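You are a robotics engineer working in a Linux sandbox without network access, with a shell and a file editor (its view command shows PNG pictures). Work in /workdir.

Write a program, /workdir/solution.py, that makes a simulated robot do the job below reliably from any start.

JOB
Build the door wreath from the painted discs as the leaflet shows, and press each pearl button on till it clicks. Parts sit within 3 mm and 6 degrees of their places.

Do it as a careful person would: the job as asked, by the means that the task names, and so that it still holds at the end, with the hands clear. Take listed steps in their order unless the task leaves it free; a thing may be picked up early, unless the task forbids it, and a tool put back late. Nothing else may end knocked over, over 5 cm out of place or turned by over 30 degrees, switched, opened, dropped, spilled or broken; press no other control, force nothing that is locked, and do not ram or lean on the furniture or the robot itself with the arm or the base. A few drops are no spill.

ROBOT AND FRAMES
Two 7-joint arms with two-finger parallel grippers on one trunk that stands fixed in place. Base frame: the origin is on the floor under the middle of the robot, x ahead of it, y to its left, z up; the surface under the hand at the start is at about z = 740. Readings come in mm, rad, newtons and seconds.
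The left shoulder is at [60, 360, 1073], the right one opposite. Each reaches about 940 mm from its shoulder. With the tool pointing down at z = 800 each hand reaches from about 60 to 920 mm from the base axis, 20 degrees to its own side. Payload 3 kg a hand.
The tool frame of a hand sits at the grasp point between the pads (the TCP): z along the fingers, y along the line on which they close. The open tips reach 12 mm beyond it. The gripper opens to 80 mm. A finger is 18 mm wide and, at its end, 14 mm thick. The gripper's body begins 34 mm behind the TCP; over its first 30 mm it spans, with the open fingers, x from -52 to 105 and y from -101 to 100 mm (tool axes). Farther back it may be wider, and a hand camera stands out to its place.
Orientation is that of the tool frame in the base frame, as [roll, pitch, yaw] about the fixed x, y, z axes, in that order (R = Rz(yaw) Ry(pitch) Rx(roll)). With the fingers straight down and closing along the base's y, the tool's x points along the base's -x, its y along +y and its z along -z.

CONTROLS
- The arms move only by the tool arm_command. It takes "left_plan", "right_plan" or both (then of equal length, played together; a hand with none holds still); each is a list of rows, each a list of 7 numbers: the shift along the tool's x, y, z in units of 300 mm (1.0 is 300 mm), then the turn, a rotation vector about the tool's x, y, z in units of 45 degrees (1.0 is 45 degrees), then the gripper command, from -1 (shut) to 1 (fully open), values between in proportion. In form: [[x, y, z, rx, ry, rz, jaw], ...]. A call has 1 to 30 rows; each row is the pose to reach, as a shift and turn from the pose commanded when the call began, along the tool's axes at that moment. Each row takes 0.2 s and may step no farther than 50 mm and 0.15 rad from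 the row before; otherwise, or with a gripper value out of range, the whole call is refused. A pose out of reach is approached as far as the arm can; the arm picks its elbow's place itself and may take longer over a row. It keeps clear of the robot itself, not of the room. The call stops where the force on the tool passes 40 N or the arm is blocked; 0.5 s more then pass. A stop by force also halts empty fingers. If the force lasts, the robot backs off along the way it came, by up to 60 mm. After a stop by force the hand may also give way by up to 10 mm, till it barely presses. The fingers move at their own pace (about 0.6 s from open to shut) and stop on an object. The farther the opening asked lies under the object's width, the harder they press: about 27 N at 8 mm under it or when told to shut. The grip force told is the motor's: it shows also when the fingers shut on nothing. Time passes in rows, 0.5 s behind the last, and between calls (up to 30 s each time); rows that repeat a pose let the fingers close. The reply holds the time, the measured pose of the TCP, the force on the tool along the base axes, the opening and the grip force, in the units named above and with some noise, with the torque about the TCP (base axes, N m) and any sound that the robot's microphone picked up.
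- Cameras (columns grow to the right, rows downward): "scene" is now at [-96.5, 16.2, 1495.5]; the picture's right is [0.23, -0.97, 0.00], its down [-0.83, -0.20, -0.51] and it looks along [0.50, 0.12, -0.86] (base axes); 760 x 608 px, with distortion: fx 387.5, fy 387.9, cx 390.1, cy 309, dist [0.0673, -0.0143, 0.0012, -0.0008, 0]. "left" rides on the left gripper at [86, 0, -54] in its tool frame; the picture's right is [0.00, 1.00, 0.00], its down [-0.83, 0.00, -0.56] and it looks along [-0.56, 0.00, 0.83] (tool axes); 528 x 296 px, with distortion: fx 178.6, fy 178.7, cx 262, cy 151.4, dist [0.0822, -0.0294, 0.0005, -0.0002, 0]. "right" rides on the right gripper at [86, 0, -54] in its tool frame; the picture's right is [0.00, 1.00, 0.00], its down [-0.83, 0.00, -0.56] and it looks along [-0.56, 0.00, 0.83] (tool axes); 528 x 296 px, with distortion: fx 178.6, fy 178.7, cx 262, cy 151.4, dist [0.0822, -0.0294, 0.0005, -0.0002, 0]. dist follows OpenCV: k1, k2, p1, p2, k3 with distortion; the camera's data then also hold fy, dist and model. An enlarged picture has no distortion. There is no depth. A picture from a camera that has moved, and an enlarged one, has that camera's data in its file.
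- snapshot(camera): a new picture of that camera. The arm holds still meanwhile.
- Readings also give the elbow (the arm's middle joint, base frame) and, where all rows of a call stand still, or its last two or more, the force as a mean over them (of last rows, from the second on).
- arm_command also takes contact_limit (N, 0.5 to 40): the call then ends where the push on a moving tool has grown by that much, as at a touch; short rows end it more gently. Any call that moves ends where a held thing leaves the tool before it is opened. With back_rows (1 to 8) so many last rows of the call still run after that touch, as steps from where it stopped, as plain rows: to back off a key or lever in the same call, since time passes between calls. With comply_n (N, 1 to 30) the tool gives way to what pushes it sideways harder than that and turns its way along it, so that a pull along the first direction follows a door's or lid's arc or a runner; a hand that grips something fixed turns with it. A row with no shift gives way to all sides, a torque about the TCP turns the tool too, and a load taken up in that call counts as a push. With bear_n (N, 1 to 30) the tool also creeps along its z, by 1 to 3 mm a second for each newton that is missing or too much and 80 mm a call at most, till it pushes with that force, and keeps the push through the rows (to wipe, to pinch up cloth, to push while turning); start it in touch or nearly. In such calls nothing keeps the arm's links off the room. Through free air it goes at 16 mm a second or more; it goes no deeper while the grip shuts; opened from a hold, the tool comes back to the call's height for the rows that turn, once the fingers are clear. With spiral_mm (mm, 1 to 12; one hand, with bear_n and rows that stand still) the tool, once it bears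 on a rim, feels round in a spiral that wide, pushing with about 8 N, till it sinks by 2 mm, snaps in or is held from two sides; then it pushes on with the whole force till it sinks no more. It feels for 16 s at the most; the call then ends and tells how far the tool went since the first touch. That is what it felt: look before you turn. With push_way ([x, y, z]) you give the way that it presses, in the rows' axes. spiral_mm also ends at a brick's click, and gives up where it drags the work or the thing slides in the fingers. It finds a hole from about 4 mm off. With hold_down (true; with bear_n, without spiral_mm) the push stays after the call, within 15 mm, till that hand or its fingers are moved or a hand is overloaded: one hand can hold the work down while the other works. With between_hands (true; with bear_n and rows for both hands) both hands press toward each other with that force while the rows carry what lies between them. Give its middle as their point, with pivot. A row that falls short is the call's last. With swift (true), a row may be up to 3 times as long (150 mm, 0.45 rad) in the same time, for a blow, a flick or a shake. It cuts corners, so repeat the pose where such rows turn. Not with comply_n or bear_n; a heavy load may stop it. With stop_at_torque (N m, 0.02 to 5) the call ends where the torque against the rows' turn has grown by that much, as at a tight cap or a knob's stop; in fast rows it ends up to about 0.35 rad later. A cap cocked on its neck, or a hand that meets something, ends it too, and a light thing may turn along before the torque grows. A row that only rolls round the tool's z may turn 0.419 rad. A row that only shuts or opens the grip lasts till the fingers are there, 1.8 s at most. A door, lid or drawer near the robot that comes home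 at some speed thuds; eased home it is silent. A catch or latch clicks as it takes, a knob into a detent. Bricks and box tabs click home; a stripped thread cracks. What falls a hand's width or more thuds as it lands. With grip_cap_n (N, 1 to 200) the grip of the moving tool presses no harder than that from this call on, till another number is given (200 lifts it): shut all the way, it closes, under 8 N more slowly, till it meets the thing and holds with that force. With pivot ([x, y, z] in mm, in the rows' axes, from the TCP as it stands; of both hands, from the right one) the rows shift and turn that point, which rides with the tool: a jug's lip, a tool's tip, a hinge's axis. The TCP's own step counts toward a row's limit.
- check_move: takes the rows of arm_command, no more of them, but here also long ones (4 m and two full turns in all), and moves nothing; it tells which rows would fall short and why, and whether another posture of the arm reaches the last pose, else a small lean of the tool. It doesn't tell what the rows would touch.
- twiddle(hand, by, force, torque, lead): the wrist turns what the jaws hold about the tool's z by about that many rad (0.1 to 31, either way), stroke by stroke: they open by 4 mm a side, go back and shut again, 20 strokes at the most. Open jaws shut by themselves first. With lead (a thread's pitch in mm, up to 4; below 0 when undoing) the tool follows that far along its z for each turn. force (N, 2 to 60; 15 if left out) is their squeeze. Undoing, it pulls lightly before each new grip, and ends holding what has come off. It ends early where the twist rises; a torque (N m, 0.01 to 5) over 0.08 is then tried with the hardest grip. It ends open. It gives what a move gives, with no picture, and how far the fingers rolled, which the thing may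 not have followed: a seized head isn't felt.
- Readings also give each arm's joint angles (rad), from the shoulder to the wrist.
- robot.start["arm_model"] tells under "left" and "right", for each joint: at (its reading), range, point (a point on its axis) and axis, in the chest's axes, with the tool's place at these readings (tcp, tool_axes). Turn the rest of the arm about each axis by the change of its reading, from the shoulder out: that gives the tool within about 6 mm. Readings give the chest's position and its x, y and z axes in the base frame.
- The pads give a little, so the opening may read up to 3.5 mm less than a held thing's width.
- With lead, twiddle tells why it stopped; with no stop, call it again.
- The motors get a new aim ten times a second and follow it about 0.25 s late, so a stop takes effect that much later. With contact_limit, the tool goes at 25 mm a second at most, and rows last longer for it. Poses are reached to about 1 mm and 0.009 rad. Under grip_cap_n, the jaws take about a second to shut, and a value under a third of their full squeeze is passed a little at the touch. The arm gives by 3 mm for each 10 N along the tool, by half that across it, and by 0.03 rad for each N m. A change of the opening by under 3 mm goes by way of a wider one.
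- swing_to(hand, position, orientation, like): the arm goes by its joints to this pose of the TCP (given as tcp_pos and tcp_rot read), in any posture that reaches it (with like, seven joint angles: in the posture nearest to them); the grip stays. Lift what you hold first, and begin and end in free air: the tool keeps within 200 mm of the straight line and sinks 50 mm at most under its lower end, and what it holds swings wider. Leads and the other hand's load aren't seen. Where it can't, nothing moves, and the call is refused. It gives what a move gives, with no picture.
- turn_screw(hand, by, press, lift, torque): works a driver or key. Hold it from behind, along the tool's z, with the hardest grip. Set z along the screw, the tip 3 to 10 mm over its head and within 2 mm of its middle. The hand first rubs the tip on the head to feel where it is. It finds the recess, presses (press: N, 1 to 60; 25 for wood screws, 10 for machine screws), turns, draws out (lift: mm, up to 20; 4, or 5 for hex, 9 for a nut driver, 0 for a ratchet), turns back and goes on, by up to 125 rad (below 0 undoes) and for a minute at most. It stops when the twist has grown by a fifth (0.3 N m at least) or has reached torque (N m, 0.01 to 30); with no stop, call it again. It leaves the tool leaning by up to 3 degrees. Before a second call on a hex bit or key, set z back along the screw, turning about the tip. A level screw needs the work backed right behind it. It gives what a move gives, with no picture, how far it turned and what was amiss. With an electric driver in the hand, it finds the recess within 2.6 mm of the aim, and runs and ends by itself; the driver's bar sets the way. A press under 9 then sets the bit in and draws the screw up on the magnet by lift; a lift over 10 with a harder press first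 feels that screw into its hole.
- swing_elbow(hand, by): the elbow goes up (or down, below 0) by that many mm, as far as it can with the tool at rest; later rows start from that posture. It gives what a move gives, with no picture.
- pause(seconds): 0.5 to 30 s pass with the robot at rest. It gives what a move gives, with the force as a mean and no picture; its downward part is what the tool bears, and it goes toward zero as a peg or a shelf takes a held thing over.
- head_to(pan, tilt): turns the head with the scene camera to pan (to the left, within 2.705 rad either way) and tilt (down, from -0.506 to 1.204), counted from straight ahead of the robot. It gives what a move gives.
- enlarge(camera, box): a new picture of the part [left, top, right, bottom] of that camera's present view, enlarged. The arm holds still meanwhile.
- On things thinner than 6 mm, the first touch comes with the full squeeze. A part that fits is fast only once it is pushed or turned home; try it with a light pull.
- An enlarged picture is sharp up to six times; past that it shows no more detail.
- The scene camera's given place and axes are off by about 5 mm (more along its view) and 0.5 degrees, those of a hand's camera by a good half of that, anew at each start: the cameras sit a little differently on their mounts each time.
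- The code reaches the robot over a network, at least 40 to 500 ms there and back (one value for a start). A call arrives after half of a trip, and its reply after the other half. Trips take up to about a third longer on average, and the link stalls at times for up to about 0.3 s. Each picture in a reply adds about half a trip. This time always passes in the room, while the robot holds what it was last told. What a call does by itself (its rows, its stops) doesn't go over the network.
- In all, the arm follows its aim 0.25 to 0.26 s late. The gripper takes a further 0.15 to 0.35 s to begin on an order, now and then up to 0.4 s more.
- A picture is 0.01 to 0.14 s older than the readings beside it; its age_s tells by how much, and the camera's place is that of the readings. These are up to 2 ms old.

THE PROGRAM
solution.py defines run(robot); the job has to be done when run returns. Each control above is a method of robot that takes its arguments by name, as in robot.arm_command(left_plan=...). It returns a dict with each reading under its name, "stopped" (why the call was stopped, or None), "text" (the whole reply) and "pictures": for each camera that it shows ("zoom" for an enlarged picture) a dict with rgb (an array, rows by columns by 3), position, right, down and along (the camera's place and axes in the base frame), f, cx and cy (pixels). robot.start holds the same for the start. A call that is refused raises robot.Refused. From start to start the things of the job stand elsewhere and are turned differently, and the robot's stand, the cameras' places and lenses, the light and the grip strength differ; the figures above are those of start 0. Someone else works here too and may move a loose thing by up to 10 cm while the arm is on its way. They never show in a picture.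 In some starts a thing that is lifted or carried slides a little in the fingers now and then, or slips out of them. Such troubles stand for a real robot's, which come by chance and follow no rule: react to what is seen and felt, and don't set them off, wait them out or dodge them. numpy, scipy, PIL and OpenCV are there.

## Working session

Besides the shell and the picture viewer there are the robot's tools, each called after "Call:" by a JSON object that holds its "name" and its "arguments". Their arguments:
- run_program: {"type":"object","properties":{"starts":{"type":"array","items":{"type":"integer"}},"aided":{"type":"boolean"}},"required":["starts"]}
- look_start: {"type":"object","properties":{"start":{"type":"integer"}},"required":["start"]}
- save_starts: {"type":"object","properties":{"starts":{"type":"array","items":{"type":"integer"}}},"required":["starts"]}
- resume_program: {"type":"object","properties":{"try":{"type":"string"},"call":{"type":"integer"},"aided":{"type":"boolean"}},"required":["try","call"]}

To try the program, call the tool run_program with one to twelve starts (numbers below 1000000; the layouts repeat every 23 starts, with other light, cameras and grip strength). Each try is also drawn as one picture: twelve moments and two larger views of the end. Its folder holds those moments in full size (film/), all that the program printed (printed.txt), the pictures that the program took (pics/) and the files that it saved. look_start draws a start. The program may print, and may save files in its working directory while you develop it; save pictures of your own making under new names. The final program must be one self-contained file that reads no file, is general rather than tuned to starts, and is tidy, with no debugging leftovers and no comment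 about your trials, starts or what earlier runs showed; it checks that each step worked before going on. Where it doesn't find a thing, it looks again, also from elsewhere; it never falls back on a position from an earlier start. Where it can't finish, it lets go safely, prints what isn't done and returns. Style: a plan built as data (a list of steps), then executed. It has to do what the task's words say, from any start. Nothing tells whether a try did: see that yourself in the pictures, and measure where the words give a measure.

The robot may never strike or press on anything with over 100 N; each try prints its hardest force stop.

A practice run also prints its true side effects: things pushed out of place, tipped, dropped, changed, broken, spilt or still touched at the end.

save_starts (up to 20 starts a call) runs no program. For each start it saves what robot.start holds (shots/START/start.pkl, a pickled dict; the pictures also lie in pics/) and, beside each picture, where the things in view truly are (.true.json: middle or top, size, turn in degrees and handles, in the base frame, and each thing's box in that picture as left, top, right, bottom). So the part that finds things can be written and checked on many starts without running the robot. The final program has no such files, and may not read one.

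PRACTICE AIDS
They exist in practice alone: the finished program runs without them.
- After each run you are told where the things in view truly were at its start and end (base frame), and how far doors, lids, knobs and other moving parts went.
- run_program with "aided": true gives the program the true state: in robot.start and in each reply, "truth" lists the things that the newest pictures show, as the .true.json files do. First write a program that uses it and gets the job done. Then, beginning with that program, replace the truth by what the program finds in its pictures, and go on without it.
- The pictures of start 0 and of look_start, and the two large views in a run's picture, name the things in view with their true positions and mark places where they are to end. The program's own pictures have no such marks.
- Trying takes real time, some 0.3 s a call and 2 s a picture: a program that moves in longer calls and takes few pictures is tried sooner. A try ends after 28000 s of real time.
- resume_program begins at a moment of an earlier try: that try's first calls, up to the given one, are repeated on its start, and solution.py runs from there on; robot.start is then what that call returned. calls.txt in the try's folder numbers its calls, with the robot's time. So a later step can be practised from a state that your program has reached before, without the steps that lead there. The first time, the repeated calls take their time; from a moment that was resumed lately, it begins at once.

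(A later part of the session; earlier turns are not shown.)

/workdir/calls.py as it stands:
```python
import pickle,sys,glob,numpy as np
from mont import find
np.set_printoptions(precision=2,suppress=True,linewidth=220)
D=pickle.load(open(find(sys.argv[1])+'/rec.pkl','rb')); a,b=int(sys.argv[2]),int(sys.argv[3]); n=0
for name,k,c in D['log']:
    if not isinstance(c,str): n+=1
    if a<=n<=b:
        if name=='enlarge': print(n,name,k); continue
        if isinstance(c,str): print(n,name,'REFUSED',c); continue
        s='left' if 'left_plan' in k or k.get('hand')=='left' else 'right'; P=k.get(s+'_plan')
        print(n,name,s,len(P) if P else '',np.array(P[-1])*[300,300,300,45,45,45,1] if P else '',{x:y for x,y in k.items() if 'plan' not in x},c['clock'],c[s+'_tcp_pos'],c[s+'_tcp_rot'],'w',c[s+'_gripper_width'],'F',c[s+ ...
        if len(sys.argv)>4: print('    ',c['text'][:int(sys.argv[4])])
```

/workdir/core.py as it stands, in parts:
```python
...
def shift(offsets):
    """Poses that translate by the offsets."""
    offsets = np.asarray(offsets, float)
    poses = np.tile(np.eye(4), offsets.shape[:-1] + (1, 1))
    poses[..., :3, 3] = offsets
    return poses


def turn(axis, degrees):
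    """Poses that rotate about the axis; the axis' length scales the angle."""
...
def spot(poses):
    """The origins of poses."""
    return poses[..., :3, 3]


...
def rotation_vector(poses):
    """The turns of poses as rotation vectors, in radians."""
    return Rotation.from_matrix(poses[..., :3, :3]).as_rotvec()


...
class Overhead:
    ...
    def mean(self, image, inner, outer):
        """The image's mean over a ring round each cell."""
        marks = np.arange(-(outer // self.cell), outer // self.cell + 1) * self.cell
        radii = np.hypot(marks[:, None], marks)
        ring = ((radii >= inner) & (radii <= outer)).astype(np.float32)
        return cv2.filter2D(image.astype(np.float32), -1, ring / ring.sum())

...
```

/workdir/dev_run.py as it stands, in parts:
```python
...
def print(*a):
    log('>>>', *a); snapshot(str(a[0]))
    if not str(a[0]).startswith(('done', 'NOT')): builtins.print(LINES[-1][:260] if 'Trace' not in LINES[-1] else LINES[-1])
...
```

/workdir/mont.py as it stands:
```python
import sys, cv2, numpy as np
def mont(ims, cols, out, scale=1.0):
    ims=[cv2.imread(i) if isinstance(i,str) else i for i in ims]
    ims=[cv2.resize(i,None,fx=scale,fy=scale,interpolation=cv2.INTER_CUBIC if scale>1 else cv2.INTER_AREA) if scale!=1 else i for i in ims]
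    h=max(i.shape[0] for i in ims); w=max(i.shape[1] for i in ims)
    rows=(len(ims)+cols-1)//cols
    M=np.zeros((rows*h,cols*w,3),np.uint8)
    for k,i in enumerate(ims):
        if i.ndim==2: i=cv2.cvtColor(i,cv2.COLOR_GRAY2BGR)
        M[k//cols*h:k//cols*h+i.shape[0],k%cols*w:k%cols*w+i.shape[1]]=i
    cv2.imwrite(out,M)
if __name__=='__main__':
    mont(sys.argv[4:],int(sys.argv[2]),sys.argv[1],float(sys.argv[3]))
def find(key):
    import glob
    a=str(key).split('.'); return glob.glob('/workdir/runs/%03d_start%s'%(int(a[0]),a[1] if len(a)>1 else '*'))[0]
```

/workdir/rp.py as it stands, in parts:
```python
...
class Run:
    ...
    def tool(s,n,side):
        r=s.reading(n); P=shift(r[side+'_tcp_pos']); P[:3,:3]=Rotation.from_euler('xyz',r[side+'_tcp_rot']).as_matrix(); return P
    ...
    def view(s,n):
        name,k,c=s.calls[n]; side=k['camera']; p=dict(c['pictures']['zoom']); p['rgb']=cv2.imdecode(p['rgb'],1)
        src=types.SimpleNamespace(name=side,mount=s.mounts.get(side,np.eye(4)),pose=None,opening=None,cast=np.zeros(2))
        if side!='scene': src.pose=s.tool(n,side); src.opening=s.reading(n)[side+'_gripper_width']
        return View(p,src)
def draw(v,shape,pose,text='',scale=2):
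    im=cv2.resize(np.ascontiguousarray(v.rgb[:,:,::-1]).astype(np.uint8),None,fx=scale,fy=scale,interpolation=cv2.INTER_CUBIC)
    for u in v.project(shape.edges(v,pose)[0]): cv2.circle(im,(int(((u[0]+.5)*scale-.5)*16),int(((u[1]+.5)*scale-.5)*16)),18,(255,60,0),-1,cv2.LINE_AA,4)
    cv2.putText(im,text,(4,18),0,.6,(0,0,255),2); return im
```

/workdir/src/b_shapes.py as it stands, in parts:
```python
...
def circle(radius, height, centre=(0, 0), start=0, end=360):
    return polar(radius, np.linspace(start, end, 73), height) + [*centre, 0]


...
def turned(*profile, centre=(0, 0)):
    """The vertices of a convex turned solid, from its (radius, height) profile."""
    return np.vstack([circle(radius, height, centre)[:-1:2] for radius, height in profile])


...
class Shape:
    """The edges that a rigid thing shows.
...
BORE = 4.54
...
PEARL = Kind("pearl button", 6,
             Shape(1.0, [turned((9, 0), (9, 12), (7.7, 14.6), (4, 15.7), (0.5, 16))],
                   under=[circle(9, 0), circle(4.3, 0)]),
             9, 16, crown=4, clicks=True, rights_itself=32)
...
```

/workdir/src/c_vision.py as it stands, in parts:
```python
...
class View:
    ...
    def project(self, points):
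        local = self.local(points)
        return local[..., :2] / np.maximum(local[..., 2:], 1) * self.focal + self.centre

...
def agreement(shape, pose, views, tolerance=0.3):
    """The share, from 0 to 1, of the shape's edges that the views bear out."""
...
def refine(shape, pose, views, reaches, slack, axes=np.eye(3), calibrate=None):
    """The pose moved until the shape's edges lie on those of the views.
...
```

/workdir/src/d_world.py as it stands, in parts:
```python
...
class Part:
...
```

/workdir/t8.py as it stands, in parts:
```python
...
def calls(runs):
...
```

View /workdir/v/a.png

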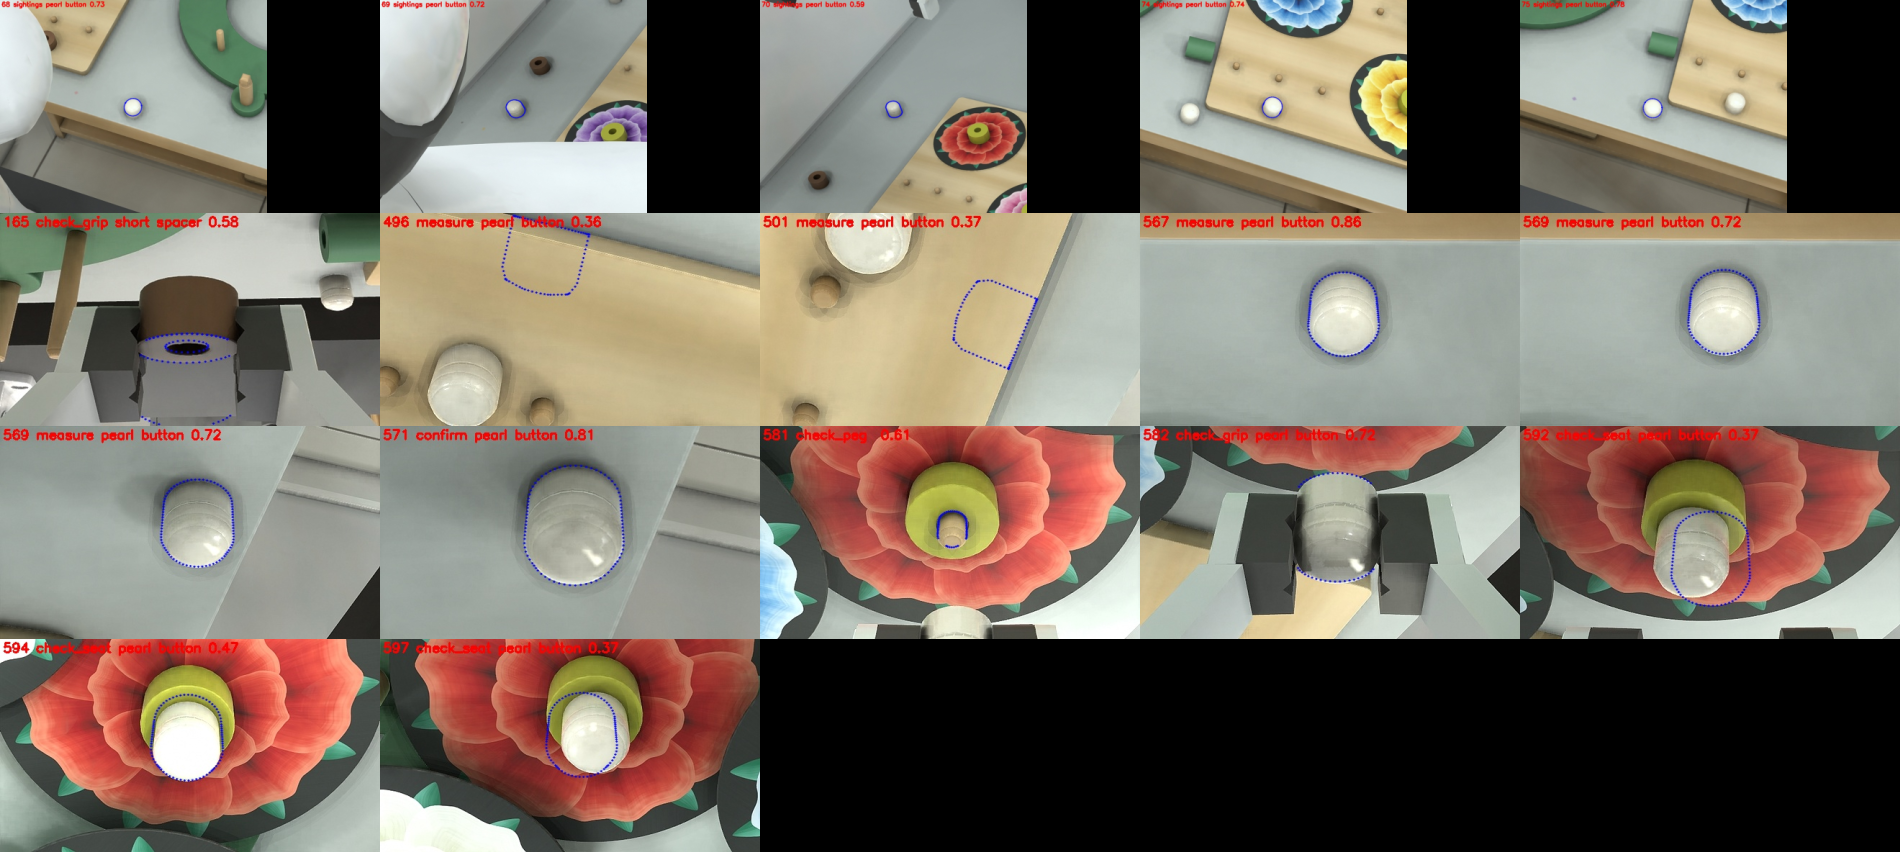

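```bash
cd /workdir; grep -v -E 'sightings|hue|fixture|calibrate|find_ring' runs/011_start1/log.txt | cut -c1-200 | awk -F'[][ ]' '($2>=100 && $2<=150) || $2>=495'; grep -E 'check_grip|touch left [0-9][0-9]' runs/011_start1/log.txt | cut -c1-200 | head -24
```

```text
[105 112s]    measure short spacer right 1 [365.2 284.7 746. ] tilt 0 fit 0.79 TRUE short spacer err [ 0.2 -0.3 -0. ] tilt 0
[105 112s]    choose short spacer at [365.2 284.7 746. ] tilt 0: right direct True cost 1.1 width 21.8 play 5.5 tool [365.2 284.7 754.  -60.    0.   -0. ] (0.6 cpu)
[107 115s]    confirm short spacer moved [ 0.1 -0.1  0. ] turn 0.0 fit 0.79
[112 121s]    touch left -0.0 off [-0.7  0.1  0. ] limit 6 force [-0.5, 0.4, -0.6] (0.0 cpu)
[115 125s]    pick width 20.0 held [-0.5  0.   8. ] lean 0 (0.1 cpu)
[117 129s]    check_peg  moved [-4.6  0.8  0. ] turn 0.0 fit 0.08
[117 129s] >>> picture 2, short spacer at 150 degrees from the hanger: the peg is not where it was seen
[118 130s] put_down right
[120 137s]    touch left 6.5 off [ 1.8 -0.7  6.5] limit 3 force [-0.2, -0.6, -0.4] (0.0 cpu)
[122 140s]    put_down [ 500.  -210.6  755.2] tool [ 499.3 -210.   801.   -45.2    0.    -0. ] (0.3 cpu)
[122 140s] survey 
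[495 661s]    check_grip yellow disc was [0.1 0.  8.6] moved [0.7 0.5 0.7] turned [ 0.  -0.3  0. ] fit 0.82 w 26.3 TRUE moved [1.9 0.5 0.5] tilt 0 (0)
[495 661s] slide_on right [563.  109.7 798.  -81.2   0.2  -0.4]
[501 668s]    touch left 22.0 off [ 1.3 -1.2 22. ] limit 4 force [0.3, 0.5, 0.2] (0.0 cpu)
[502 670s]    touch left 0.8 off [-0.1 -0.8  0.8] limit 6 force [-1.1, -0.3, 1.4] (0.0 cpu)
[505 673s]    check_seat yellow disc moved [-0.1 -0.7 -0.2] turn 0.2 fit 0.76
[505 673s] >>> done: picture 5, yellow disc at -30 degrees from the hanger
[505 673s]    choose pearl button at [440.2 -32.4 748. ] tilt 0: right direct True cost 1.9 width 18 play 5.5 tool [440.2 -32.4 754.  -60.    0.   -0. ] (0.8 cpu)
[507 676s]    measure pearl button right 1 [440.8 -32.6 748. ] tilt 0 fit 0.87 true?
[507 676s]    choose pearl button at [440.8 -32.6 748. ] tilt 0: right direct True cost 1.5 width 18 play 5.5 tool [440.8 -32.6 754.  -60.    0.   -0. ] (0.4 cpu)
[509 679s]    confirm pearl button moved [ 0.1 -0.1 -0. ] turn 0.0 fit 0.83
[514 685s]    touch left 7.2 off [ 0.2 -0.4  7.2] limit 6 force [-0.1, -0.6, -0.1] (0.0 cpu)
[514 685s] >>> picture 6, pearl button at 150 degrees from the hanger: something keeps the fingers from the pearl button
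[514 685s] survey 
[539 694s]    survey missing [] (12.4 cpu)
[539 694s]    choose pearl button at [440.2 -32.4 748. ] tilt 0: right direct True cost 2.8 width 18 play 5.5 tool [440.2 -32.4 754.   75.   -0.   -0. ] (0.8 cpu)
[546 721s]    measure pearl button right 1 [440.8 -32.7 748. ] tilt 0 fit 0.86 true?
[546 721s]    choose pearl button at [440.8 -32.7 748. ] tilt 0: right direct True cost 3.1 width 18 play 5.5 tool [ 440.8  -32.7  754.  -105.    -0.    -0. ] (0.4 cpu)
[558 733s]    confirm pearl button moved [-0.2 -0.4 -0. ] turn 0.0 fit 0.84
[563 739s]    touch left 0.4 off [ 1.  -1.   0.4] limit 6 force [0.1, 0.3, -0.1] (0.0 cpu)
[566 743s]    pick width 17.1 held [0.7 0.  6.4] lean 0 (0.1 cpu)
[568 746s]    check_peg  moved [ 0.3 -0.3  0. ] turn 0.0 fit 0.57
[569 746s]    check_grip pearl button was [0.7 0.  6.4] moved [-1.9  0.2  1. ] turned [-0. -1. -0.] fit 0.75 w 17.1 
[569 746s] slide_on right [392.3 208.7 795.2 -76.8   0.9   0.3]
[575 752s]    touch left 7.6 off [1.2 0.2 7.7] limit 4 force [0.7, -0.1, 0.7] (0.0 cpu)
[576 754s]    touch left 11.6 off [ 1.2  0.4 11.6] limit 15 force [0.1, -0.4, 1.3] (0.0 cpu)
[582 762s]    check_peg  moved [-0.3 -1.  -0. ] turn 0.0 fit 0.64
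[583 762s]    check_grip pearl button was [-1.2  0.2  7.4] moved [ 7.  -0.1 -3.9] turned [  0. -36.   0.] fit 0.62 w 17.1 
[583 762s] put_down right
[595 777s]    touch left 4.3 off [0.1 0.  4.3] limit 3 force [0.1, -1.0, 0.6] (0.0 cpu)
[597 780s]    put_down [ 498.2 -135.1  760.6] tool [ 498.9 -138.4  802.5  -74.9  -31.7   -8.2] (0.2 cpu)
[597 780s]    choose pearl button at [406.4 373.7 757.3] tilt 0: left direct True cost 3.2 width 18 play 5.5 tool [406.4 373.7 763.3  -0.   -0.   -0. ] (0.7 cpu)
[606 793s]    measure pearl button left 1 [406.4 373.9 757.3] tilt 0 fit 0.84 true?
[606 793s]    choose pearl button at [406.4 373.9 757.3] tilt 0: left direct True cost 2.5 width 18 play 5.5 tool [406.4 373.9 763.3   0.    0.   -0. ] (0.4 cpu)
[608 797s]    confirm pearl button moved [ 0.2  0.  -0. ] turn 0.0 fit 0.81
[613 803s]    touch left -0.1 off [-0.7  0.3 -0.1] limit 6 force [0.6, -0.3, -0.4] (0.0 cpu)
[616 807s]    pick width 17.2 held [-0.7  0.   5.9] lean 0 (0.1 cpu)
[618 810s]    check_peg  moved [-1.1  1.2  0. ] turn 0.0 fit 0.70
[619 810s]    check_grip pearl button was [-0.7  0.   5.9] moved [ 0.   0.3 -0. ] turned [-0.1  1.8  0. ] fit 0.69 w 17.2 
[619 810s] slide_on left [390.7 207.6 793.8  31.1   0.1  -0.3]
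[625 817s] HEARD heard: snap
[625 817s]    touch left 1.8 off [ 0.1 -0.6  1.8] limit 4 force [-0.4, 0.4, -0.1] (0.0 cpu)
[628 820s]    check_seat pearl button moved [ 0.9  0.9 -0.6] turn 0.1 fit 0.89
[628 820s] >>> done: picture 6, pearl button at 150 degrees from the hanger
[628 820s]    choose pearl button at [ 557.5 -240.7  757.1] tilt 0: right direct True cost 3.2 width 18 play 5.5 tool [ 557.5 -240.7  763.1   90.    -0.    -0. ] (0.8 cpu)
[634 831s]    measure pearl button right 1 [ 557.8 -240.   757.1] tilt 0 fit 0.84 true?
[634 831s]    choose pearl button at [ 557.8 -240.   757.1] tilt 0: right direct True cost 2.4 width 18 play 5.5 tool [ 557.8 -240.   763.1  -90.     0.    -0. ] (0.4 cpu)
[636 834s]    confirm pearl button moved [-0.  -0.2 -0. ] turn 0.0 fit 0.80
[641 840s]    touch left 0.5 off [-1.1 -0.5  0.5] limit 6 force [0.7, -0.2, -0.7] (0.0 cpu)
[644 844s]    pick width 17.1 held [ 0.4 -0.   6.5] lean 0 (0.1 cpu)
[646 848s]    check_peg  moved [ 0.9 -0.2 -0. ] turn 0.0 fit 0.63
[647 848s]    check_grip pearl button was [ 0.4 -0.   6.5] moved [-0.4  0.2  0.3] turned [-0.1  0.8  0. ] fit 0.78 w 17.1 
[647 848s] slide_on right [562.1 208.9 794.3 -75.3  -0.   -0. ]
[653 855s]    touch left 6.1 off [ 0.2 -0.2  6.1] limit 4 force [-0.8, -0.4, 0.6] (0.0 cpu)
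[654 856s] HEARD heard: snap
[654 856s]    touch left 5.3 off [0.3 0.4 5.3] limit 15 force [-1.1, -2.2, 9.1] (0.0 cpu)
[657 860s]    check_seat pearl button moved [ 0.6 -0.2 -0.3] turn 0.2 fit 0.88
[657 860s] >>> done: picture 6, pearl button at 30 degrees from the hanger
[657 860s]    choose pearl button at [556.   56.5 764.8] tilt 55: None (0.5 cpu)
[663 872s]    measure pearl button left 1 [577.6  54.7 750.5] tilt 20 fit 0.52 true?
[665 876s]    measure pearl button left 2 [553.8  40.2 792.3] tilt 111 fit 0.33 true?
[670 891s]    measure pearl button left 1 [603.8  38.  795.1] tilt 44 fit 0.56 true?
[672 895s]    measure pearl button left 2 [579.4  24.9 749. ] tilt 90 fit 0.16 true?
[672 895s] >>> picture 6, pearl button at -90 degrees from the hanger: the pearl button is not where it was seen
[672 895s] survey 
[692 900s]    survey missing [] (12.9 cpu)
[692 900s]    choose pearl button at [557.1  57.8 764.8] tilt 55: None (0.6 cpu)
[694 922s]    measure pearl button left 1 [577.8  52.2 750.7] tilt 22 fit 0.49 true?
[696 926s]    measure pearl button left 2 [552.1  40.7 792.4] tilt 114 fit 0.35 true?
[701 939s]    measure pearl button left 1 [602.6  37.5 794.8] tilt 42 fit 0.53 true?
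[703 943s]    measure pearl button left 2 [575.9  25.8 749. ] tilt 90 fit 0.15 true?
[703 943s] >>> picture 6, pearl button at -90 degrees from the hanger: the pearl button is not where it was seen
[703 943s] survey 
[724 948s]    survey missing [] (12.7 cpu)
[724 948s]    choose pearl button at [660.9  45.1 748. ] tilt 0: left direct True cost 2.6 width 18 play 5.5 tool [660.9  45.1 754.  -15.   -0.    0. ] (1.3 cpu)
[726 971s]    measure pearl button left 1 [660.7  46.1 748. ] tilt 0 fit 0.75 true?
[726 971s]    choose pearl button at [660.7  46.1 748. ] tilt 0: left direct True cost 2.1 width 18 play 5.5 tool [660.7  46.1 754.  -15.    0.   -0. ] (0.8 cpu)
[728 976s]    confirm pearl button moved [0.1 0.2 0. ] turn 0.0 fit 0.80
[732 981s]    touch left -0.5 off [ 0.4  0.  -0.5] limit 6 force [-0.3, -0.2, 0.3] (0.0 cpu)
[735 985s]    pick width 17.5 held [0.3 0.  5.3] lean 0 (0.1 cpu)
[737 987s]    check_peg  moved [-1.2  0.1 -0. ] turn 0.0 fit 0.62
[738 987s]    check_grip pearl button was [0.3 0.  5.3] moved [-3.   0.2  2.1] turned [-0.1 -1.1 -0. ] fit 0.63 w 17.5 
[738 987s] slide_on left [475.9  62.6 795.3  -4.3   0.    1.4]
[744 994s]    touch left 6.5 off [0.2 0.9 6.6] limit 4 force [1.5, 0.2, 0.0] (0.0 cpu)
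[745 996s]    touch left 8.7 off [-0.4 -0.7  8.8] limit 15 force [-0.4, -0.4, 1.7] (0.0 cpu)
[751 1003s]    check_peg  moved [ 0.2  0.9 -0. ] turn 0.0 fit 0.56
[752 1003s]    check_grip pearl button was [-2.7  0.2  7.4] moved [ 1.  -0.3 -1.1] turned [ 0.1 -1.1  0. ] fit 0.70 w 17.5 
[752 1003s] slide_on left [478.1  64.8 794.1 -64.3   2.2   1.1]
[757 1009s]    touch left 6.1 off [ 1.  -0.1  6.1] limit 4 force [0.1, -0.6, -0.4] (0.0 cpu)
[758 1011s]    touch left 3.8 off [ 0.5 -1.1  3.8] limit 15 force [-1.0, 0.4, 8.8] (0.0 cpu)
[761 1015s]    check_peg  moved [-1.   1.2 -0. ] turn 0.0 fit 0.59
[762 1015s]    check_grip pearl button was [-1.7 -0.   6.3] moved [ 7.6  0.1 -6. ] turned [-0. 20.  0.] fit 0.56 w 17.5 
[762 1015s] slide_on left [ 474.4   60.1  789.8 -124.3  -14.4    9.9]
[768 1022s]    touch left 7.1 off [-1.9 -0.6  7. ] limit 4 force [0.0, 0.8, -0.3] (0.0 cpu)
[769 1023s]    touch left 10.1 off [-0.7  0.4 10.2] limit 15 force [-0.6, 0.2, 2.4] (0.0 cpu)
[770 1024s] >>> picture 6, pearl button at -90 degrees from the hanger: the pearl button does not go on
[771 1025s] put_down left
[771 1025s] >>> picture 6, pearl button at -90 degrees from the hanger: the left hand found no way
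[772 1026s] put_down left
[772 1026s] >>> picture 6, pearl button at -90 degrees from the hanger: the left hand found no way
[773 1027s] put_down left
[773 1027s] >>> clearing the hands: the left hand found no way
[774 1028s] put_down left
[774 1028s] >>> clearing the hands: the left hand found no way
[775 1029s] put_down left
[775 1029s] >>> clearing the hands: the left hand found no way
[775 1029s] >>> NOT DONE: picture 6, pearl button at -90 degrees from the hanger
[775 1029s] >>> NOT DONE: picture 6, pearl button at -150 degrees from the hanger
[775 1029s] >>> NOT DONE: picture 6, pearl button at 90 degrees from the hanger
[775 1029s] >>> NOT DONE: picture 6, pearl button at -30 degrees from the hanger
[775 1029s] >>> NOT DONE: picture 7, butterfly at -60 degrees from the hanger
[775 1029s] >>> NOT DONE: picture 7, bow at 180 degrees from the hanger
[171 189s]    check_grip short spacer was [ 0.3 -0.   7.5] moved [-0.1 -0.6 -0.1] turned [-0.  -0.1 -0. ] fit 0.62 w 21.4 TRUE moved [ 0.3 -0.4 -0.5] tilt 0 (0)
[199 228s]    check_grip short spacer was [0.3 0.  8.1] moved [-1.3  0.3  0.5] turned [ 0.  -0.7  0. ] fit 0.72 w 21.4 TRUE moved [-1.5 -0.1 -0.6] tilt 0 (1)
[224 262s]    check_grip short spacer was [-0.8 -0.   7.6] moved [-0.5  0.3 -0.2] turned [ 0.  -0.9  0. ] fit 0.77 w 20.0 TRUE moved [-0.9  0.5 -0.3] tilt 1 (1)
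[249 298s]    check_grip red disc was [0.1 0.  7.9] moved [ 1.  -0.4 -0.1] turned [ 0. -0.  0.] fit 0.84 w 25.2 TRUE moved [ 0.5 -0.8 -0.3] tilt 0 (0)
[272 327s]    check_grip pink disc was [0.  0.  9.1] moved [-1.  -0.5  0.4] turned [-0.  -0.2  0. ] fit 0.82 w 25.8 TRUE moved [-1.1 -0.5  0. ] tilt 0 (0)
[296 359s]    check_grip violet disc was [0.2 0.  9. ] moved [0.2 0.  0.6] turned [ 0.  -0.1  0. ] fit 0.76 w 26.1 TRUE moved [-0.8 -0.1  0.7] tilt 0 (0)
[321 396s]    check_grip tall spacer was [-0.4  0.  12. ] moved [ 0.2 -1.  -0.2] turned [0.  0.1 0. ] fit 0.74 w 21.3 TRUE moved [ 0.8  0.1 -0.5] tilt 0 (0)
[327 403s]    touch left 48.5 off [ 1.   0.5 48.4] limit 4 force [-0.4, 0.1, 0.0] (0.0 cpu)
[347 434s]    check_grip tall spacer was [ 0.7  0.  12.7] moved [-1.4 -0.4  1.5] turned [-0.   0.5  0. ] fit 0.82 w 19.8 TRUE moved [-0.3  0.2  1.6] tilt 0 (0)
[396 516s]    check_grip tall spacer was [ 0.2  0.  12.9] moved [ 0.9 -0.4  0.4] turned [ 0.   0.4 -0. ] fit 0.78 w 20.2 TRUE moved [0.8 0.2 0.8] tilt 180 (1)
[423 561s]    check_grip white disc was [ 0.3 -0.   9.1] moved [ 0.5 -0.1  0.2] turned [ 1.  -0.4  0. ] fit 0.83 w 24.6 TRUE moved [ 1.4 -0.1 -0. ] tilt 1 (1)
[469 624s]    check_grip blue disc was [-0.6 -0.   8.9] moved [ 0.4 -0.8  0.1] turned [ 0.  -0.3 -0. ] fit 0.78 w 25.3 TRUE moved [0.9 0.3 0.1] tilt 0 (0)
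[495 661s]    check_grip yellow disc was [0.1 0.  8.6] moved [0.7 0.5 0.7] turned [ 0.  -0.3  0. ] fit 0.82 w 26.3 TRUE moved [1.9 0.5 0.5] tilt 0 (0)
[501 668s]    touch left 22.0 off [ 1.3 -1.2 22. ] limit 4 force [0.3, 0.5, 0.2] (0.0 cpu)
[569 746s]    check_grip pearl button was [0.7 0.  6.4] moved [-1.9  0.2  1. ] turned [-0. -1. -0.] fit 0.75 w 17.1 
[576 754s]    touch left 11.6 off [ 1.2  0.4 11.6] limit 15 force [0.1, -0.4, 1.3] (0.0 cpu)
[583 762s]    check_grip pearl button was [-1.2  0.2  7.4] moved [ 7.  -0.1 -3.9] turned [  0. -36.   0.] fit 0.62 w 17.1 
[619 810s]    check_grip pearl button was [-0.7  0.   5.9] moved [ 0.   0.3 -0. ] turned [-0.1  1.8  0. ] fit 0.69 w 17.2 
[647 848s]    check_grip pearl button was [ 0.4 -0.   6.5] moved [-0.4  0.2  0.3] turned [-0.1  0.8  0. ] fit 0.78 w 17.1 
[738 987s]    check_grip pearl button was [0.3 0.  5.3] moved [-3.   0.2  2.1] turned [-0.1 -1.1 -0. ] fit 0.63 w 17.5 
[752 1003s]    check_grip pearl button was [-2.7  0.2  7.4] moved [ 1.  -0.3 -1.1] turned [ 0.1 -1.1  0. ] fit 0.70 w 17.5 
[762 1015s]    check_grip pearl button was [-1.7 -0.   6.3] moved [ 7.6  0.1 -6. ] turned [-0. 20.  0.] fit 0.56 w 17.5 
[769 1023s]    touch left 10.1 off [-0.7  0.4 10.2] limit 15 force [-0.6, 0.2, 2.4] (0.0 cpu)
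```

```bash
cd /workdir; head -58 runs/011_start2/log.txt | cut -c1-200; python3 calls.py 11.0 525 534 | cut -c1-300
```

```text
[0 0s] survey 
[5 5s]    find_ring  [525.5 192.9 740. ] yaw -1.0 fit 0.72
[7 7s]    fixture  [500.5 180.2 740. ] yaw 0.1 fit 0.87
[10 10s]    fixture  [500.4 180.2 740. ] yaw 0.1 fit 0.88
[10 10s]    fixture  [695.6 188.5 740. ] yaw 0.2 fit 0.54
[11 10s]    find_ring  [525.8 192.7 740. ] yaw -1.0 fit 0.71
[14 10s]    fixture  [508.8 497.7 740. ] yaw 0.2 fit 0.66
[14 10s]    fixture  [ 507.2 -131.9  740. ] yaw 0.8 fit 0.66
[15 10s]    sightings red disc scene 1 [504.7 428.8 762.7] tilt 0 fit 0.90 TRUE pink flower disc err [-1.3 -2.2  6.7] tilt 0
[16 10s]    sightings red disc scene 1 [672.7 628.5 756.2] tilt 0 fit 0.76 TRUE red flower disc err [5.7 2.5 0.2] tilt 0
[17 10s]    sightings red disc scene 1 [363.1 614.9 762.5] tilt 0 fit 0.85 TRUE violet flower disc err [-0.9 -3.1  6.5] tilt 0
[17 10s]    hue 0.35 0.17 cast 0.03 -0.08 TRUE pink flower disc err [-1.3 -2.2  6.7] tilt 0
[17 10s]    hue 1.01 -0.14 cast 0.03 -0.08 TRUE red flower disc err [5.7 2.5 0.2] tilt 0
[17 10s]    hue 0.23 0.42 cast 0.03 -0.08 TRUE violet flower disc err [-0.9 -3.1  6.5] tilt 0
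[18 10s]    sightings white disc scene 1 [501.7 -65.9 763.1] tilt 0 fit 0.92 TRUE blue flower disc err [-1.3 -1.9  7.1] tilt 0
[18 10s]    hue -0.35 0.24 cast 0.03 -0.08 TRUE blue flower disc err [-1.3 -1.9  7.1] tilt 0
[19 10s]    sightings white disc scene 1 [ 606.5 -194.2  763.4] tilt 0 fit 0.91 TRUE white flower disc err [-1.5 -2.2  7.4] tilt 0
[20 10s]    sightings white disc scene 1 [ 358.6 -260.9  763.4] tilt 0 fit 0.82 TRUE yellow flower disc err [-1.4 -1.9  7.4] tilt 0
[20 10s]    hue -0.00 -0.04 cast 0.03 -0.08 TRUE white flower disc err [-1.5 -2.2  7.4] tilt 0
[20 10s]    hue 0.12 -0.78 cast 0.03 -0.08 TRUE yellow flower disc err [-1.4 -1.9  7.4] tilt 0
[22 17s]    calibrate pink disc [507.6 431.4 747.7] yaw -0.9 fit 0.90
[24 20s]    calibrate pink disc [506.1 432.2 749.2] yaw -1.7 fit 0.89
[29 28s]    calibrate pink disc [507.  429.9 749.5] yaw -2.7 fit 0.91
[31 30s]    calibrate pink disc [507.2 429.2 749.3] yaw -0.3 fit 0.87
[33 33s]    calibrate pink disc [507.5 431.  747.6] yaw -1.1 fit 0.91
[35 35s]    calibrate pink disc [507.8 431.1 748.8] yaw -0.8 fit 0.91
[35 35s]    calibrate left [-0.7 -1.4 -1.1] [ 0.   0.1 -0. ] TRUE pink flower disc err [ 0.1 -0.7 -0.2] tilt 0 (0.8 cpu)
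[38 41s]    calibrate white disc [ 609.4 -193.9  748.6] yaw -0.9 fit 0.90
[40 44s]    calibrate white disc [ 608.8 -192.8  750.8] yaw -0.5 fit 0.88
[48 51s]    calibrate white disc [ 607.4 -192.3  751.5] yaw -6.2 fit 0.89
[50 53s]    calibrate white disc [ 607.2 -192.5  750.4] yaw -2.0 fit 0.86
[55 59s]    calibrate white disc [ 608.5 -194.   748.6] yaw -2.6 fit 0.90
[57 62s]    calibrate white disc [ 609.1 -191.7  751. ] yaw -1.0 fit 0.87
[57 62s]    calibrate right [ 0.1 -2.5  0.3] [ 0.1 -0.  -0.1] TRUE white flower disc err [-0.1  0.8 -0.5] tilt 0 (0.8 cpu)
[57 62s]    calibrate  [2.9 4.6 0. ] yaw -0.2 fit 0.57
[57 62s] >>> picture 2, short spacer at 150 degrees from the hanger: the cameras disagree about the discs
[57 62s] survey 
[62 69s]    fixture  [500.4 180.2 740. ] yaw 0.1 fit 0.86
[62 69s]    fixture  [695.2 188.1 740. ] yaw 0.7 fit 0.55
[63 69s]    find_ring  [525.7 192.7 740. ] yaw -1.0 fit 0.72
[66 69s]    fixture  [508.8 497.7 740. ] yaw 0.2 fit 0.65
[66 69s]    fixture  [ 507.2 -131.9  740. ] yaw 0.8 fit 0.66
[67 69s]    sightings red disc scene 1 [504.7 428.8 762.6] tilt 0 fit 0.90 TRUE pink flower disc err [-1.3 -2.2  6.6] tilt 0
[68 69s]    sightings red disc scene 1 [673.  628.7 755.3] tilt 1 fit 0.77 TRUE red flower disc err [ 6.   2.7 -0.7] tilt 0
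[69 69s]    sightings red disc scene 1 [363.1 614.9 762.6] tilt 0 fit 0.85 TRUE violet flower disc err [-0.9 -3.1  6.6] tilt 0
[69 69s]    hue 0.35 0.18 cast 0.03 -0.08 TRUE pink flower disc err [-1.3 -2.2  6.6] tilt 0
[69 69s]    hue 1.00 -0.14 cast 0.03 -0.08 TRUE red flower disc err [ 6.   2.7 -0.7] tilt 0
[69 69s]    hue 0.22 0.42 cast 0.03 -0.08 TRUE violet flower disc err [-0.9 -3.1  6.6] tilt 0
[70 69s]    sightings white disc scene 1 [501.7 -65.9 763.1] tilt 0 fit 0.92 TRUE blue flower disc err [-1.3 -1.9  7.1] tilt 0
[70 69s]    hue -0.35 0.24 cast 0.03 -0.08 TRUE blue flower disc err [-1.3 -1.9  7.1] tilt 0
[71 69s]    sightings white disc scene 1 [ 606.5 -194.2  763.4] tilt 0 fit 0.91 TRUE white flower disc err [-1.5 -2.2  7.4] tilt 0
[72 69s]    sightings white disc scene 1 [ 358.6 -260.9  763.4] tilt 0 fit 0.82 TRUE yellow flower disc err [-1.4 -1.9  7.4] tilt 0
[72 69s]    hue -0.01 -0.04 cast 0.03 -0.08 TRUE white flower disc err [-1.5 -2.2  7.4] tilt 0
[72 69s]    hue 0.12 -0.78 cast 0.03 -0.08 TRUE yellow flower disc err [-1.4 -1.9  7.4] tilt 0
[74 75s]    calibrate pink disc [506.  430.3 748. ] yaw -0.4 fit 0.90
[76 78s]    calibrate pink disc [505.8 430.2 748.8] yaw -3.0 fit 0.89
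[81 86s]    calibrate pink disc [505.7 430.9 748.9] yaw -2.3 fit 0.90
[83 87s]    calibrate pink disc [505.9 430.2 748.7] yaw -0.4 fit 0.89
525 arm_command right 10 [ 64.46 415.13 135.47   0.07   0.07  31.58  -0.09] {} 708.1 [325.5, -74.7, 957.1] [-3.14, 0.0, 2.59] w 36.2 F [0.4, -0.2, 0.3] J [0.141, -0.379, 0.717, 2.705, 0.36, 0.763, 1.108] E [-6.1, -316.2, 1389.7] 
526 swing_to right   {'hand': 'right', 'position': [325.5, -74.7, 957.1], 'orientation': [-3.1399999999999997, 0.0, 2.59], 'like': [0.4752988419243984, -0.33636002189102077, 0.36268118702803126, 2.7131501114443672, 0.18200032266437327, 0.7376400560371497, 1.2364545899682056]} 709.5 [325.3, -74.8, 95
527 swing_to right   {'hand': 'right', 'position': [325.5, -74.7, 957.1], 'orientation': [-3.1399999999999997, 0.0, 2.59], 'like': [0.8095976838487969, -0.2937200437820416, 0.00836237405606255, 2.7213002228887344, 0.004000645328746554, 0.7122801120742993, 1.364909179936411]} 710.9 [325.5, -74.4, 956
528 arm_command right 5 [134.05 159.49  67.91  -0.14  -0.12  15.73  -0.09] {} 712.6 [295.5, 132.2, 889.3] [-3.142, 0.005, 2.318] w 36.2 F [0.1, -0.1, -0.4] J [0.937, 0.272, 0.185, 2.238, -0.091, 0.641, 2.012] E [142.8, -217.1, 1356.3] 
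529 swing_to right   {'hand': 'right', 'position': [295.5, 132.2, 889.3], 'orientation': [3.1411853071795863, 0.0050000000000001155, 2.318], 'like': [1.2479258557477138, 0.2678025996411025, -0.1206602177925711, 2.241266194494401, 0.053211857977667136, 0.6342974136702328, 1.9147549773703343]} 713.9 [
530 arm_command right 1 [34.94 22.61 13.24  0.18  0.22  3.3  -0.09] {} 714.8 [288.4, 173.6, 876.0] [-3.135, 0.004, 2.266] w 36.2 F [0.1, -1.3, 0.7] J [1.269, 0.38, -0.103, 2.101, 0.063, 0.67, 2.0] E [122.1, -179.6, 1335.4] 
531 swing_to right   {'hand': 'right', 'position': [288.4, 173.6, 876.0], 'orientation': [-3.135, 0.0040000000000000036, 2.266], 'like': [1.425355494585986, 0.38852862564304014, -0.2597454978857468, 2.1093165373808267, 0.15886445194125365, 0.661124153191771, 1.9395640705852344]} 715.8 [288.0, 173.6,
532 arm_command right 1 [35.5  21.72 14.18 -0.34  0.01  3.48 -0.09] {} 716.9 [281.9, 213.4, 861.1] [-3.138, 0.002, 2.206] w 36.2 F [-0.2, -0.1, 0.5] J [1.421, 0.499, -0.225, 1.967, 0.168, 0.696, 2.026] E [113.9, -143.0, 1311.2] 
533 swing_to right   {'hand': 'right', 'position': [281.9, 213.4, 861.1], 'orientation': [-3.1379999999999995, 0.002000000000000224, 2.206], 'like': [1.5335707137113788, 0.5159247280344875, -0.34318197345189283, 1.9624381542579814, 0.25903717111992347, 0.7048403552648607, 1.9692704102551843]} 718.0 
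534 arm_command right 2 [75.17 39.95 26.14 -0.09  0.01  6.36 -0.09] {} 719.1 [276.7, 256.3, 847.6] [-3.14, 0.0, 2.15] w 36.2 F [0.6, -0.2, -0.4] J [1.59, 0.651, -0.391, 1.794, 0.34, 0.764, 2.014] E [86.2, -109.7, 1278.1] 
```

```bash
cd /workdir; cat > /tmp/a.py <<'E'
import sys; sys.path.insert(0,'/workdir')
from rp import *
ims=[]
R=Run('11.1')
for who,nm,ns,g,pose,fit in R.fits:
    if nm=='pearl button' and who in('check_grip','confirm') and len(ims)<12:
        v=R.view(ns[-1]); im=draw(v,PEARL.shape,pose,'',2); c=v.project(Part(PEARL,pose).middle)*2
        im=cv2.getRectSubPix(im,(380,380),tuple(c)); cv2.putText(im,f'{ns[-1]} {who} {fit:.2f}',(4,18),0,.6,(0,0,255),2); ims.append(im)
mont(ims,4,'v/a.png',1.2)
E
python3 /tmp/a.py
```

```text
(no output)
```

View /workdir/v/a.png

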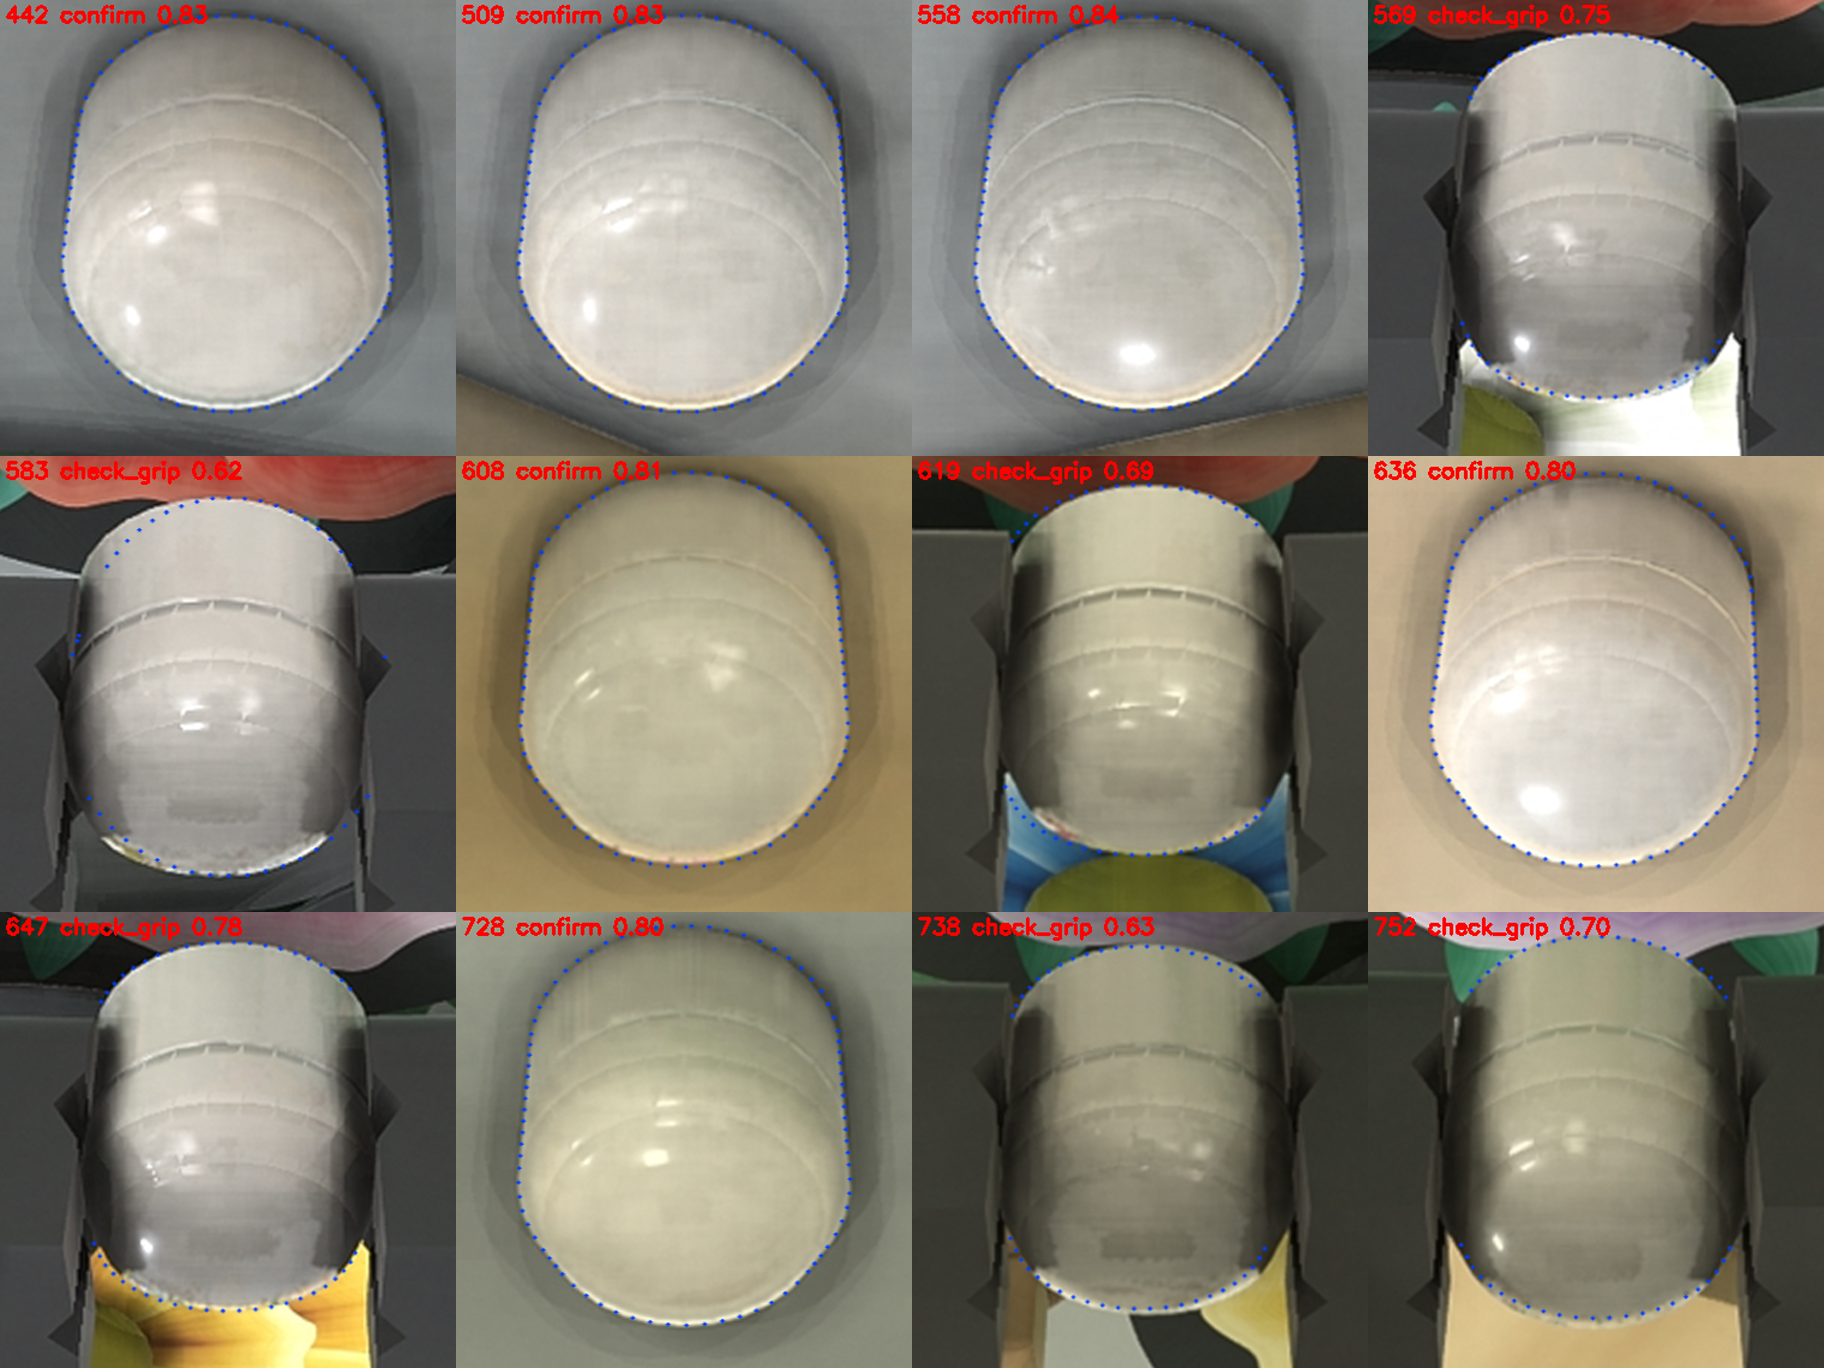

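```bash
cd /workdir; cat > /tmp/a.py <<'E'
import sys; sys.path.insert(0,'/workdir')
from rp import *
sets=[]
for key in ('11.0','11.1','11.2'):
    R=Run(key); F=[f for f in R.fits if f[0]=='calibrate' and f[1]]
    for k in range(0,min(len(F),24),6):
        sets.append((key,[R.view(f[2][0]) for f in F[k:k+6]],F[k][4]))
def disc(hr,c,e,rim,rz,b=BORE):
    return Shape(2.5, [turned((hr, 1.2), (hr, 14-c),(hr-c,14))], covers=[(0, 0, hr, 0, 14-c)], upper=[circle(hr-e, 14-e), circle(b, 14), circle(rim, rz)])
for P in ((13.4,0,0,60,1),(13.4,.45,.13,60,1),(13.5,.45,.13,60,1),(13.5,.45,.13,60,.6),(13.5,.45,.13,60,1.4),(13.5,.45,.13,59.8,1),(13.5,.45,.13,59.6,1)):
    S=disc(*P); out=[]
    for key,V,pose in sets:
        src=V[0].source; m0=src.mount
        for v in V: v.source=src
        q=refine(S,pose,V,(3,3,2,2,1.5,1,1,.7,.5,.5),(30,30,30,5,5,30),calibrate=src)
        out.append((q[2,3]-749.2,agreement(S,q,V,.2),spot(src.mount)[2])); src.mount=m0
    out=np.array(out); print(P,out[:,0],'fit %.3f'%out[:,1].mean(),out[:,2])
# motion errors
rows=[]
for key in ('11.0','11.1'):
    R=Run(key)
    for n,(name,k,c) in enumerate(R.calls[1:],1):
        if name=='arm_command' and not c['stopped']:
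            s='left' if 'left_plan' in k else 'right'; r=np.array(k[s+'_plan'][-1]); A=R.tool(n-1,s); Bp=R.tool(n,s)
            G=A@shift(r[:3]*300)@turn(r[3:6],45); prev=R.calls[n-1]
            rows.append((norm(r[:3]*300),len(k[s+'_plan']),'contact_limit' in k,*(spot(Bp)-spot(G)),np.degrees(norm(rotation_vector(inv(G)@Bp)))))
rows=np.array(rows)
for lo,hi in ((0,.01),(.01,1),(1,2),(2,5),(5,10),(10,20),(20,40),(40,100),(100,900)):
  for cl in (0,1):
    m=(rows[:,0]>=lo)&(rows[:,0]<hi)&(rows[:,2]==cl)
    if m.sum(): print(lo,hi,cl,m.sum(),np.sqrt((rows[m,3:]**2).mean(0)))
E
python3 /tmp/a.py
```

```text
(13.4, 0, 0, 60, 1) [-1.27 -0.31 -0.43 -0.55 -0.42 -0.89 -0.78 -0.1 ] fit 0.841 [-2.23 -2.29 -2.45  2.3  -1.06  0.38 -1.07  0.  ]
(13.4, 0.45, 0.13, 60, 1) [-1.16 -0.29 -0.37 -0.59 -0.41 -0.71 -0.8  -0.16] fit 0.842 [-2.28 -2.29 -2.5   2.4  -1.05  0.34 -1.1   0.04]
(13.5, 0.45, 0.13, 60, 1) [-1.22 -0.28 -0.33 -0.56 -0.41 -0.77 -0.77 -0.16] fit 0.837 [-2.26 -2.29 -2.54  2.33 -1.06  0.36 -1.12  0.03]
(13.5, 0.45, 0.13, 60, 0.6) [-1.    0.06 -0.11 -0.14 -0.01 -0.61 -0.32  0.22] fit 0.829 [-2.13 -2.27 -2.39  2.28 -1.08  0.33 -1.05  0.04]
(13.5, 0.45, 0.13, 60, 1.4) [-1.42 -0.68 -0.83 -0.99 -0.87 -1.11 -1.06 -0.83] fit 0.802 [-2.35 -2.29 -2.44  2.34 -1.04  0.25 -1.32  0.04]
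(13.5, 0.45, 0.13, 59.8, 1) [-0.52 -0.33 -0.51 -0.49 -0.46 -0.37 -0.77 -0.17] fit 0.827 [-2.4  -1.9  -1.89  2.73 -0.65  0.5  -0.64  0.46]
(13.5, 0.45, 0.13, 59.6, 1) [-0.13 -0.33 -0.54 -0.17 -0.41 -0.55 -0.74 -0.27] fit 0.786 [-2.22 -1.53 -1.34  3.02 -0.28  1.31 -0.26  0.99]
0 0.01 0 83 [0.2  0.24 0.35 0.21]
0.01 1 0 123 [0.46 0.41 0.52 0.35]
1 2 0 82 [0.51 0.55 0.61 0.35]
2 5 0 8 [0.65 0.6  0.27 0.25]
5 10 0 9 [0.84 0.69 0.77 0.36]
5 10 1 1 [0.31 0.92 5.76 0.36]
10 20 0 139 [0.75 0.59 0.6  0.28]
10 20 1 14 [0.6  0.62 1.78 0.3 ]
20 40 0 152 [0.65 0.66 1.02 0.25]
20 40 1 33 [0.53 0.45 0.67 0.26]
40 100 0 41 [1.5  6.54 2.13 0.62]
40 100 1 2 [0.15 0.81 1.19 0.31]
100 900 0 161 [1.34 1.15 1.29 0.35]
```

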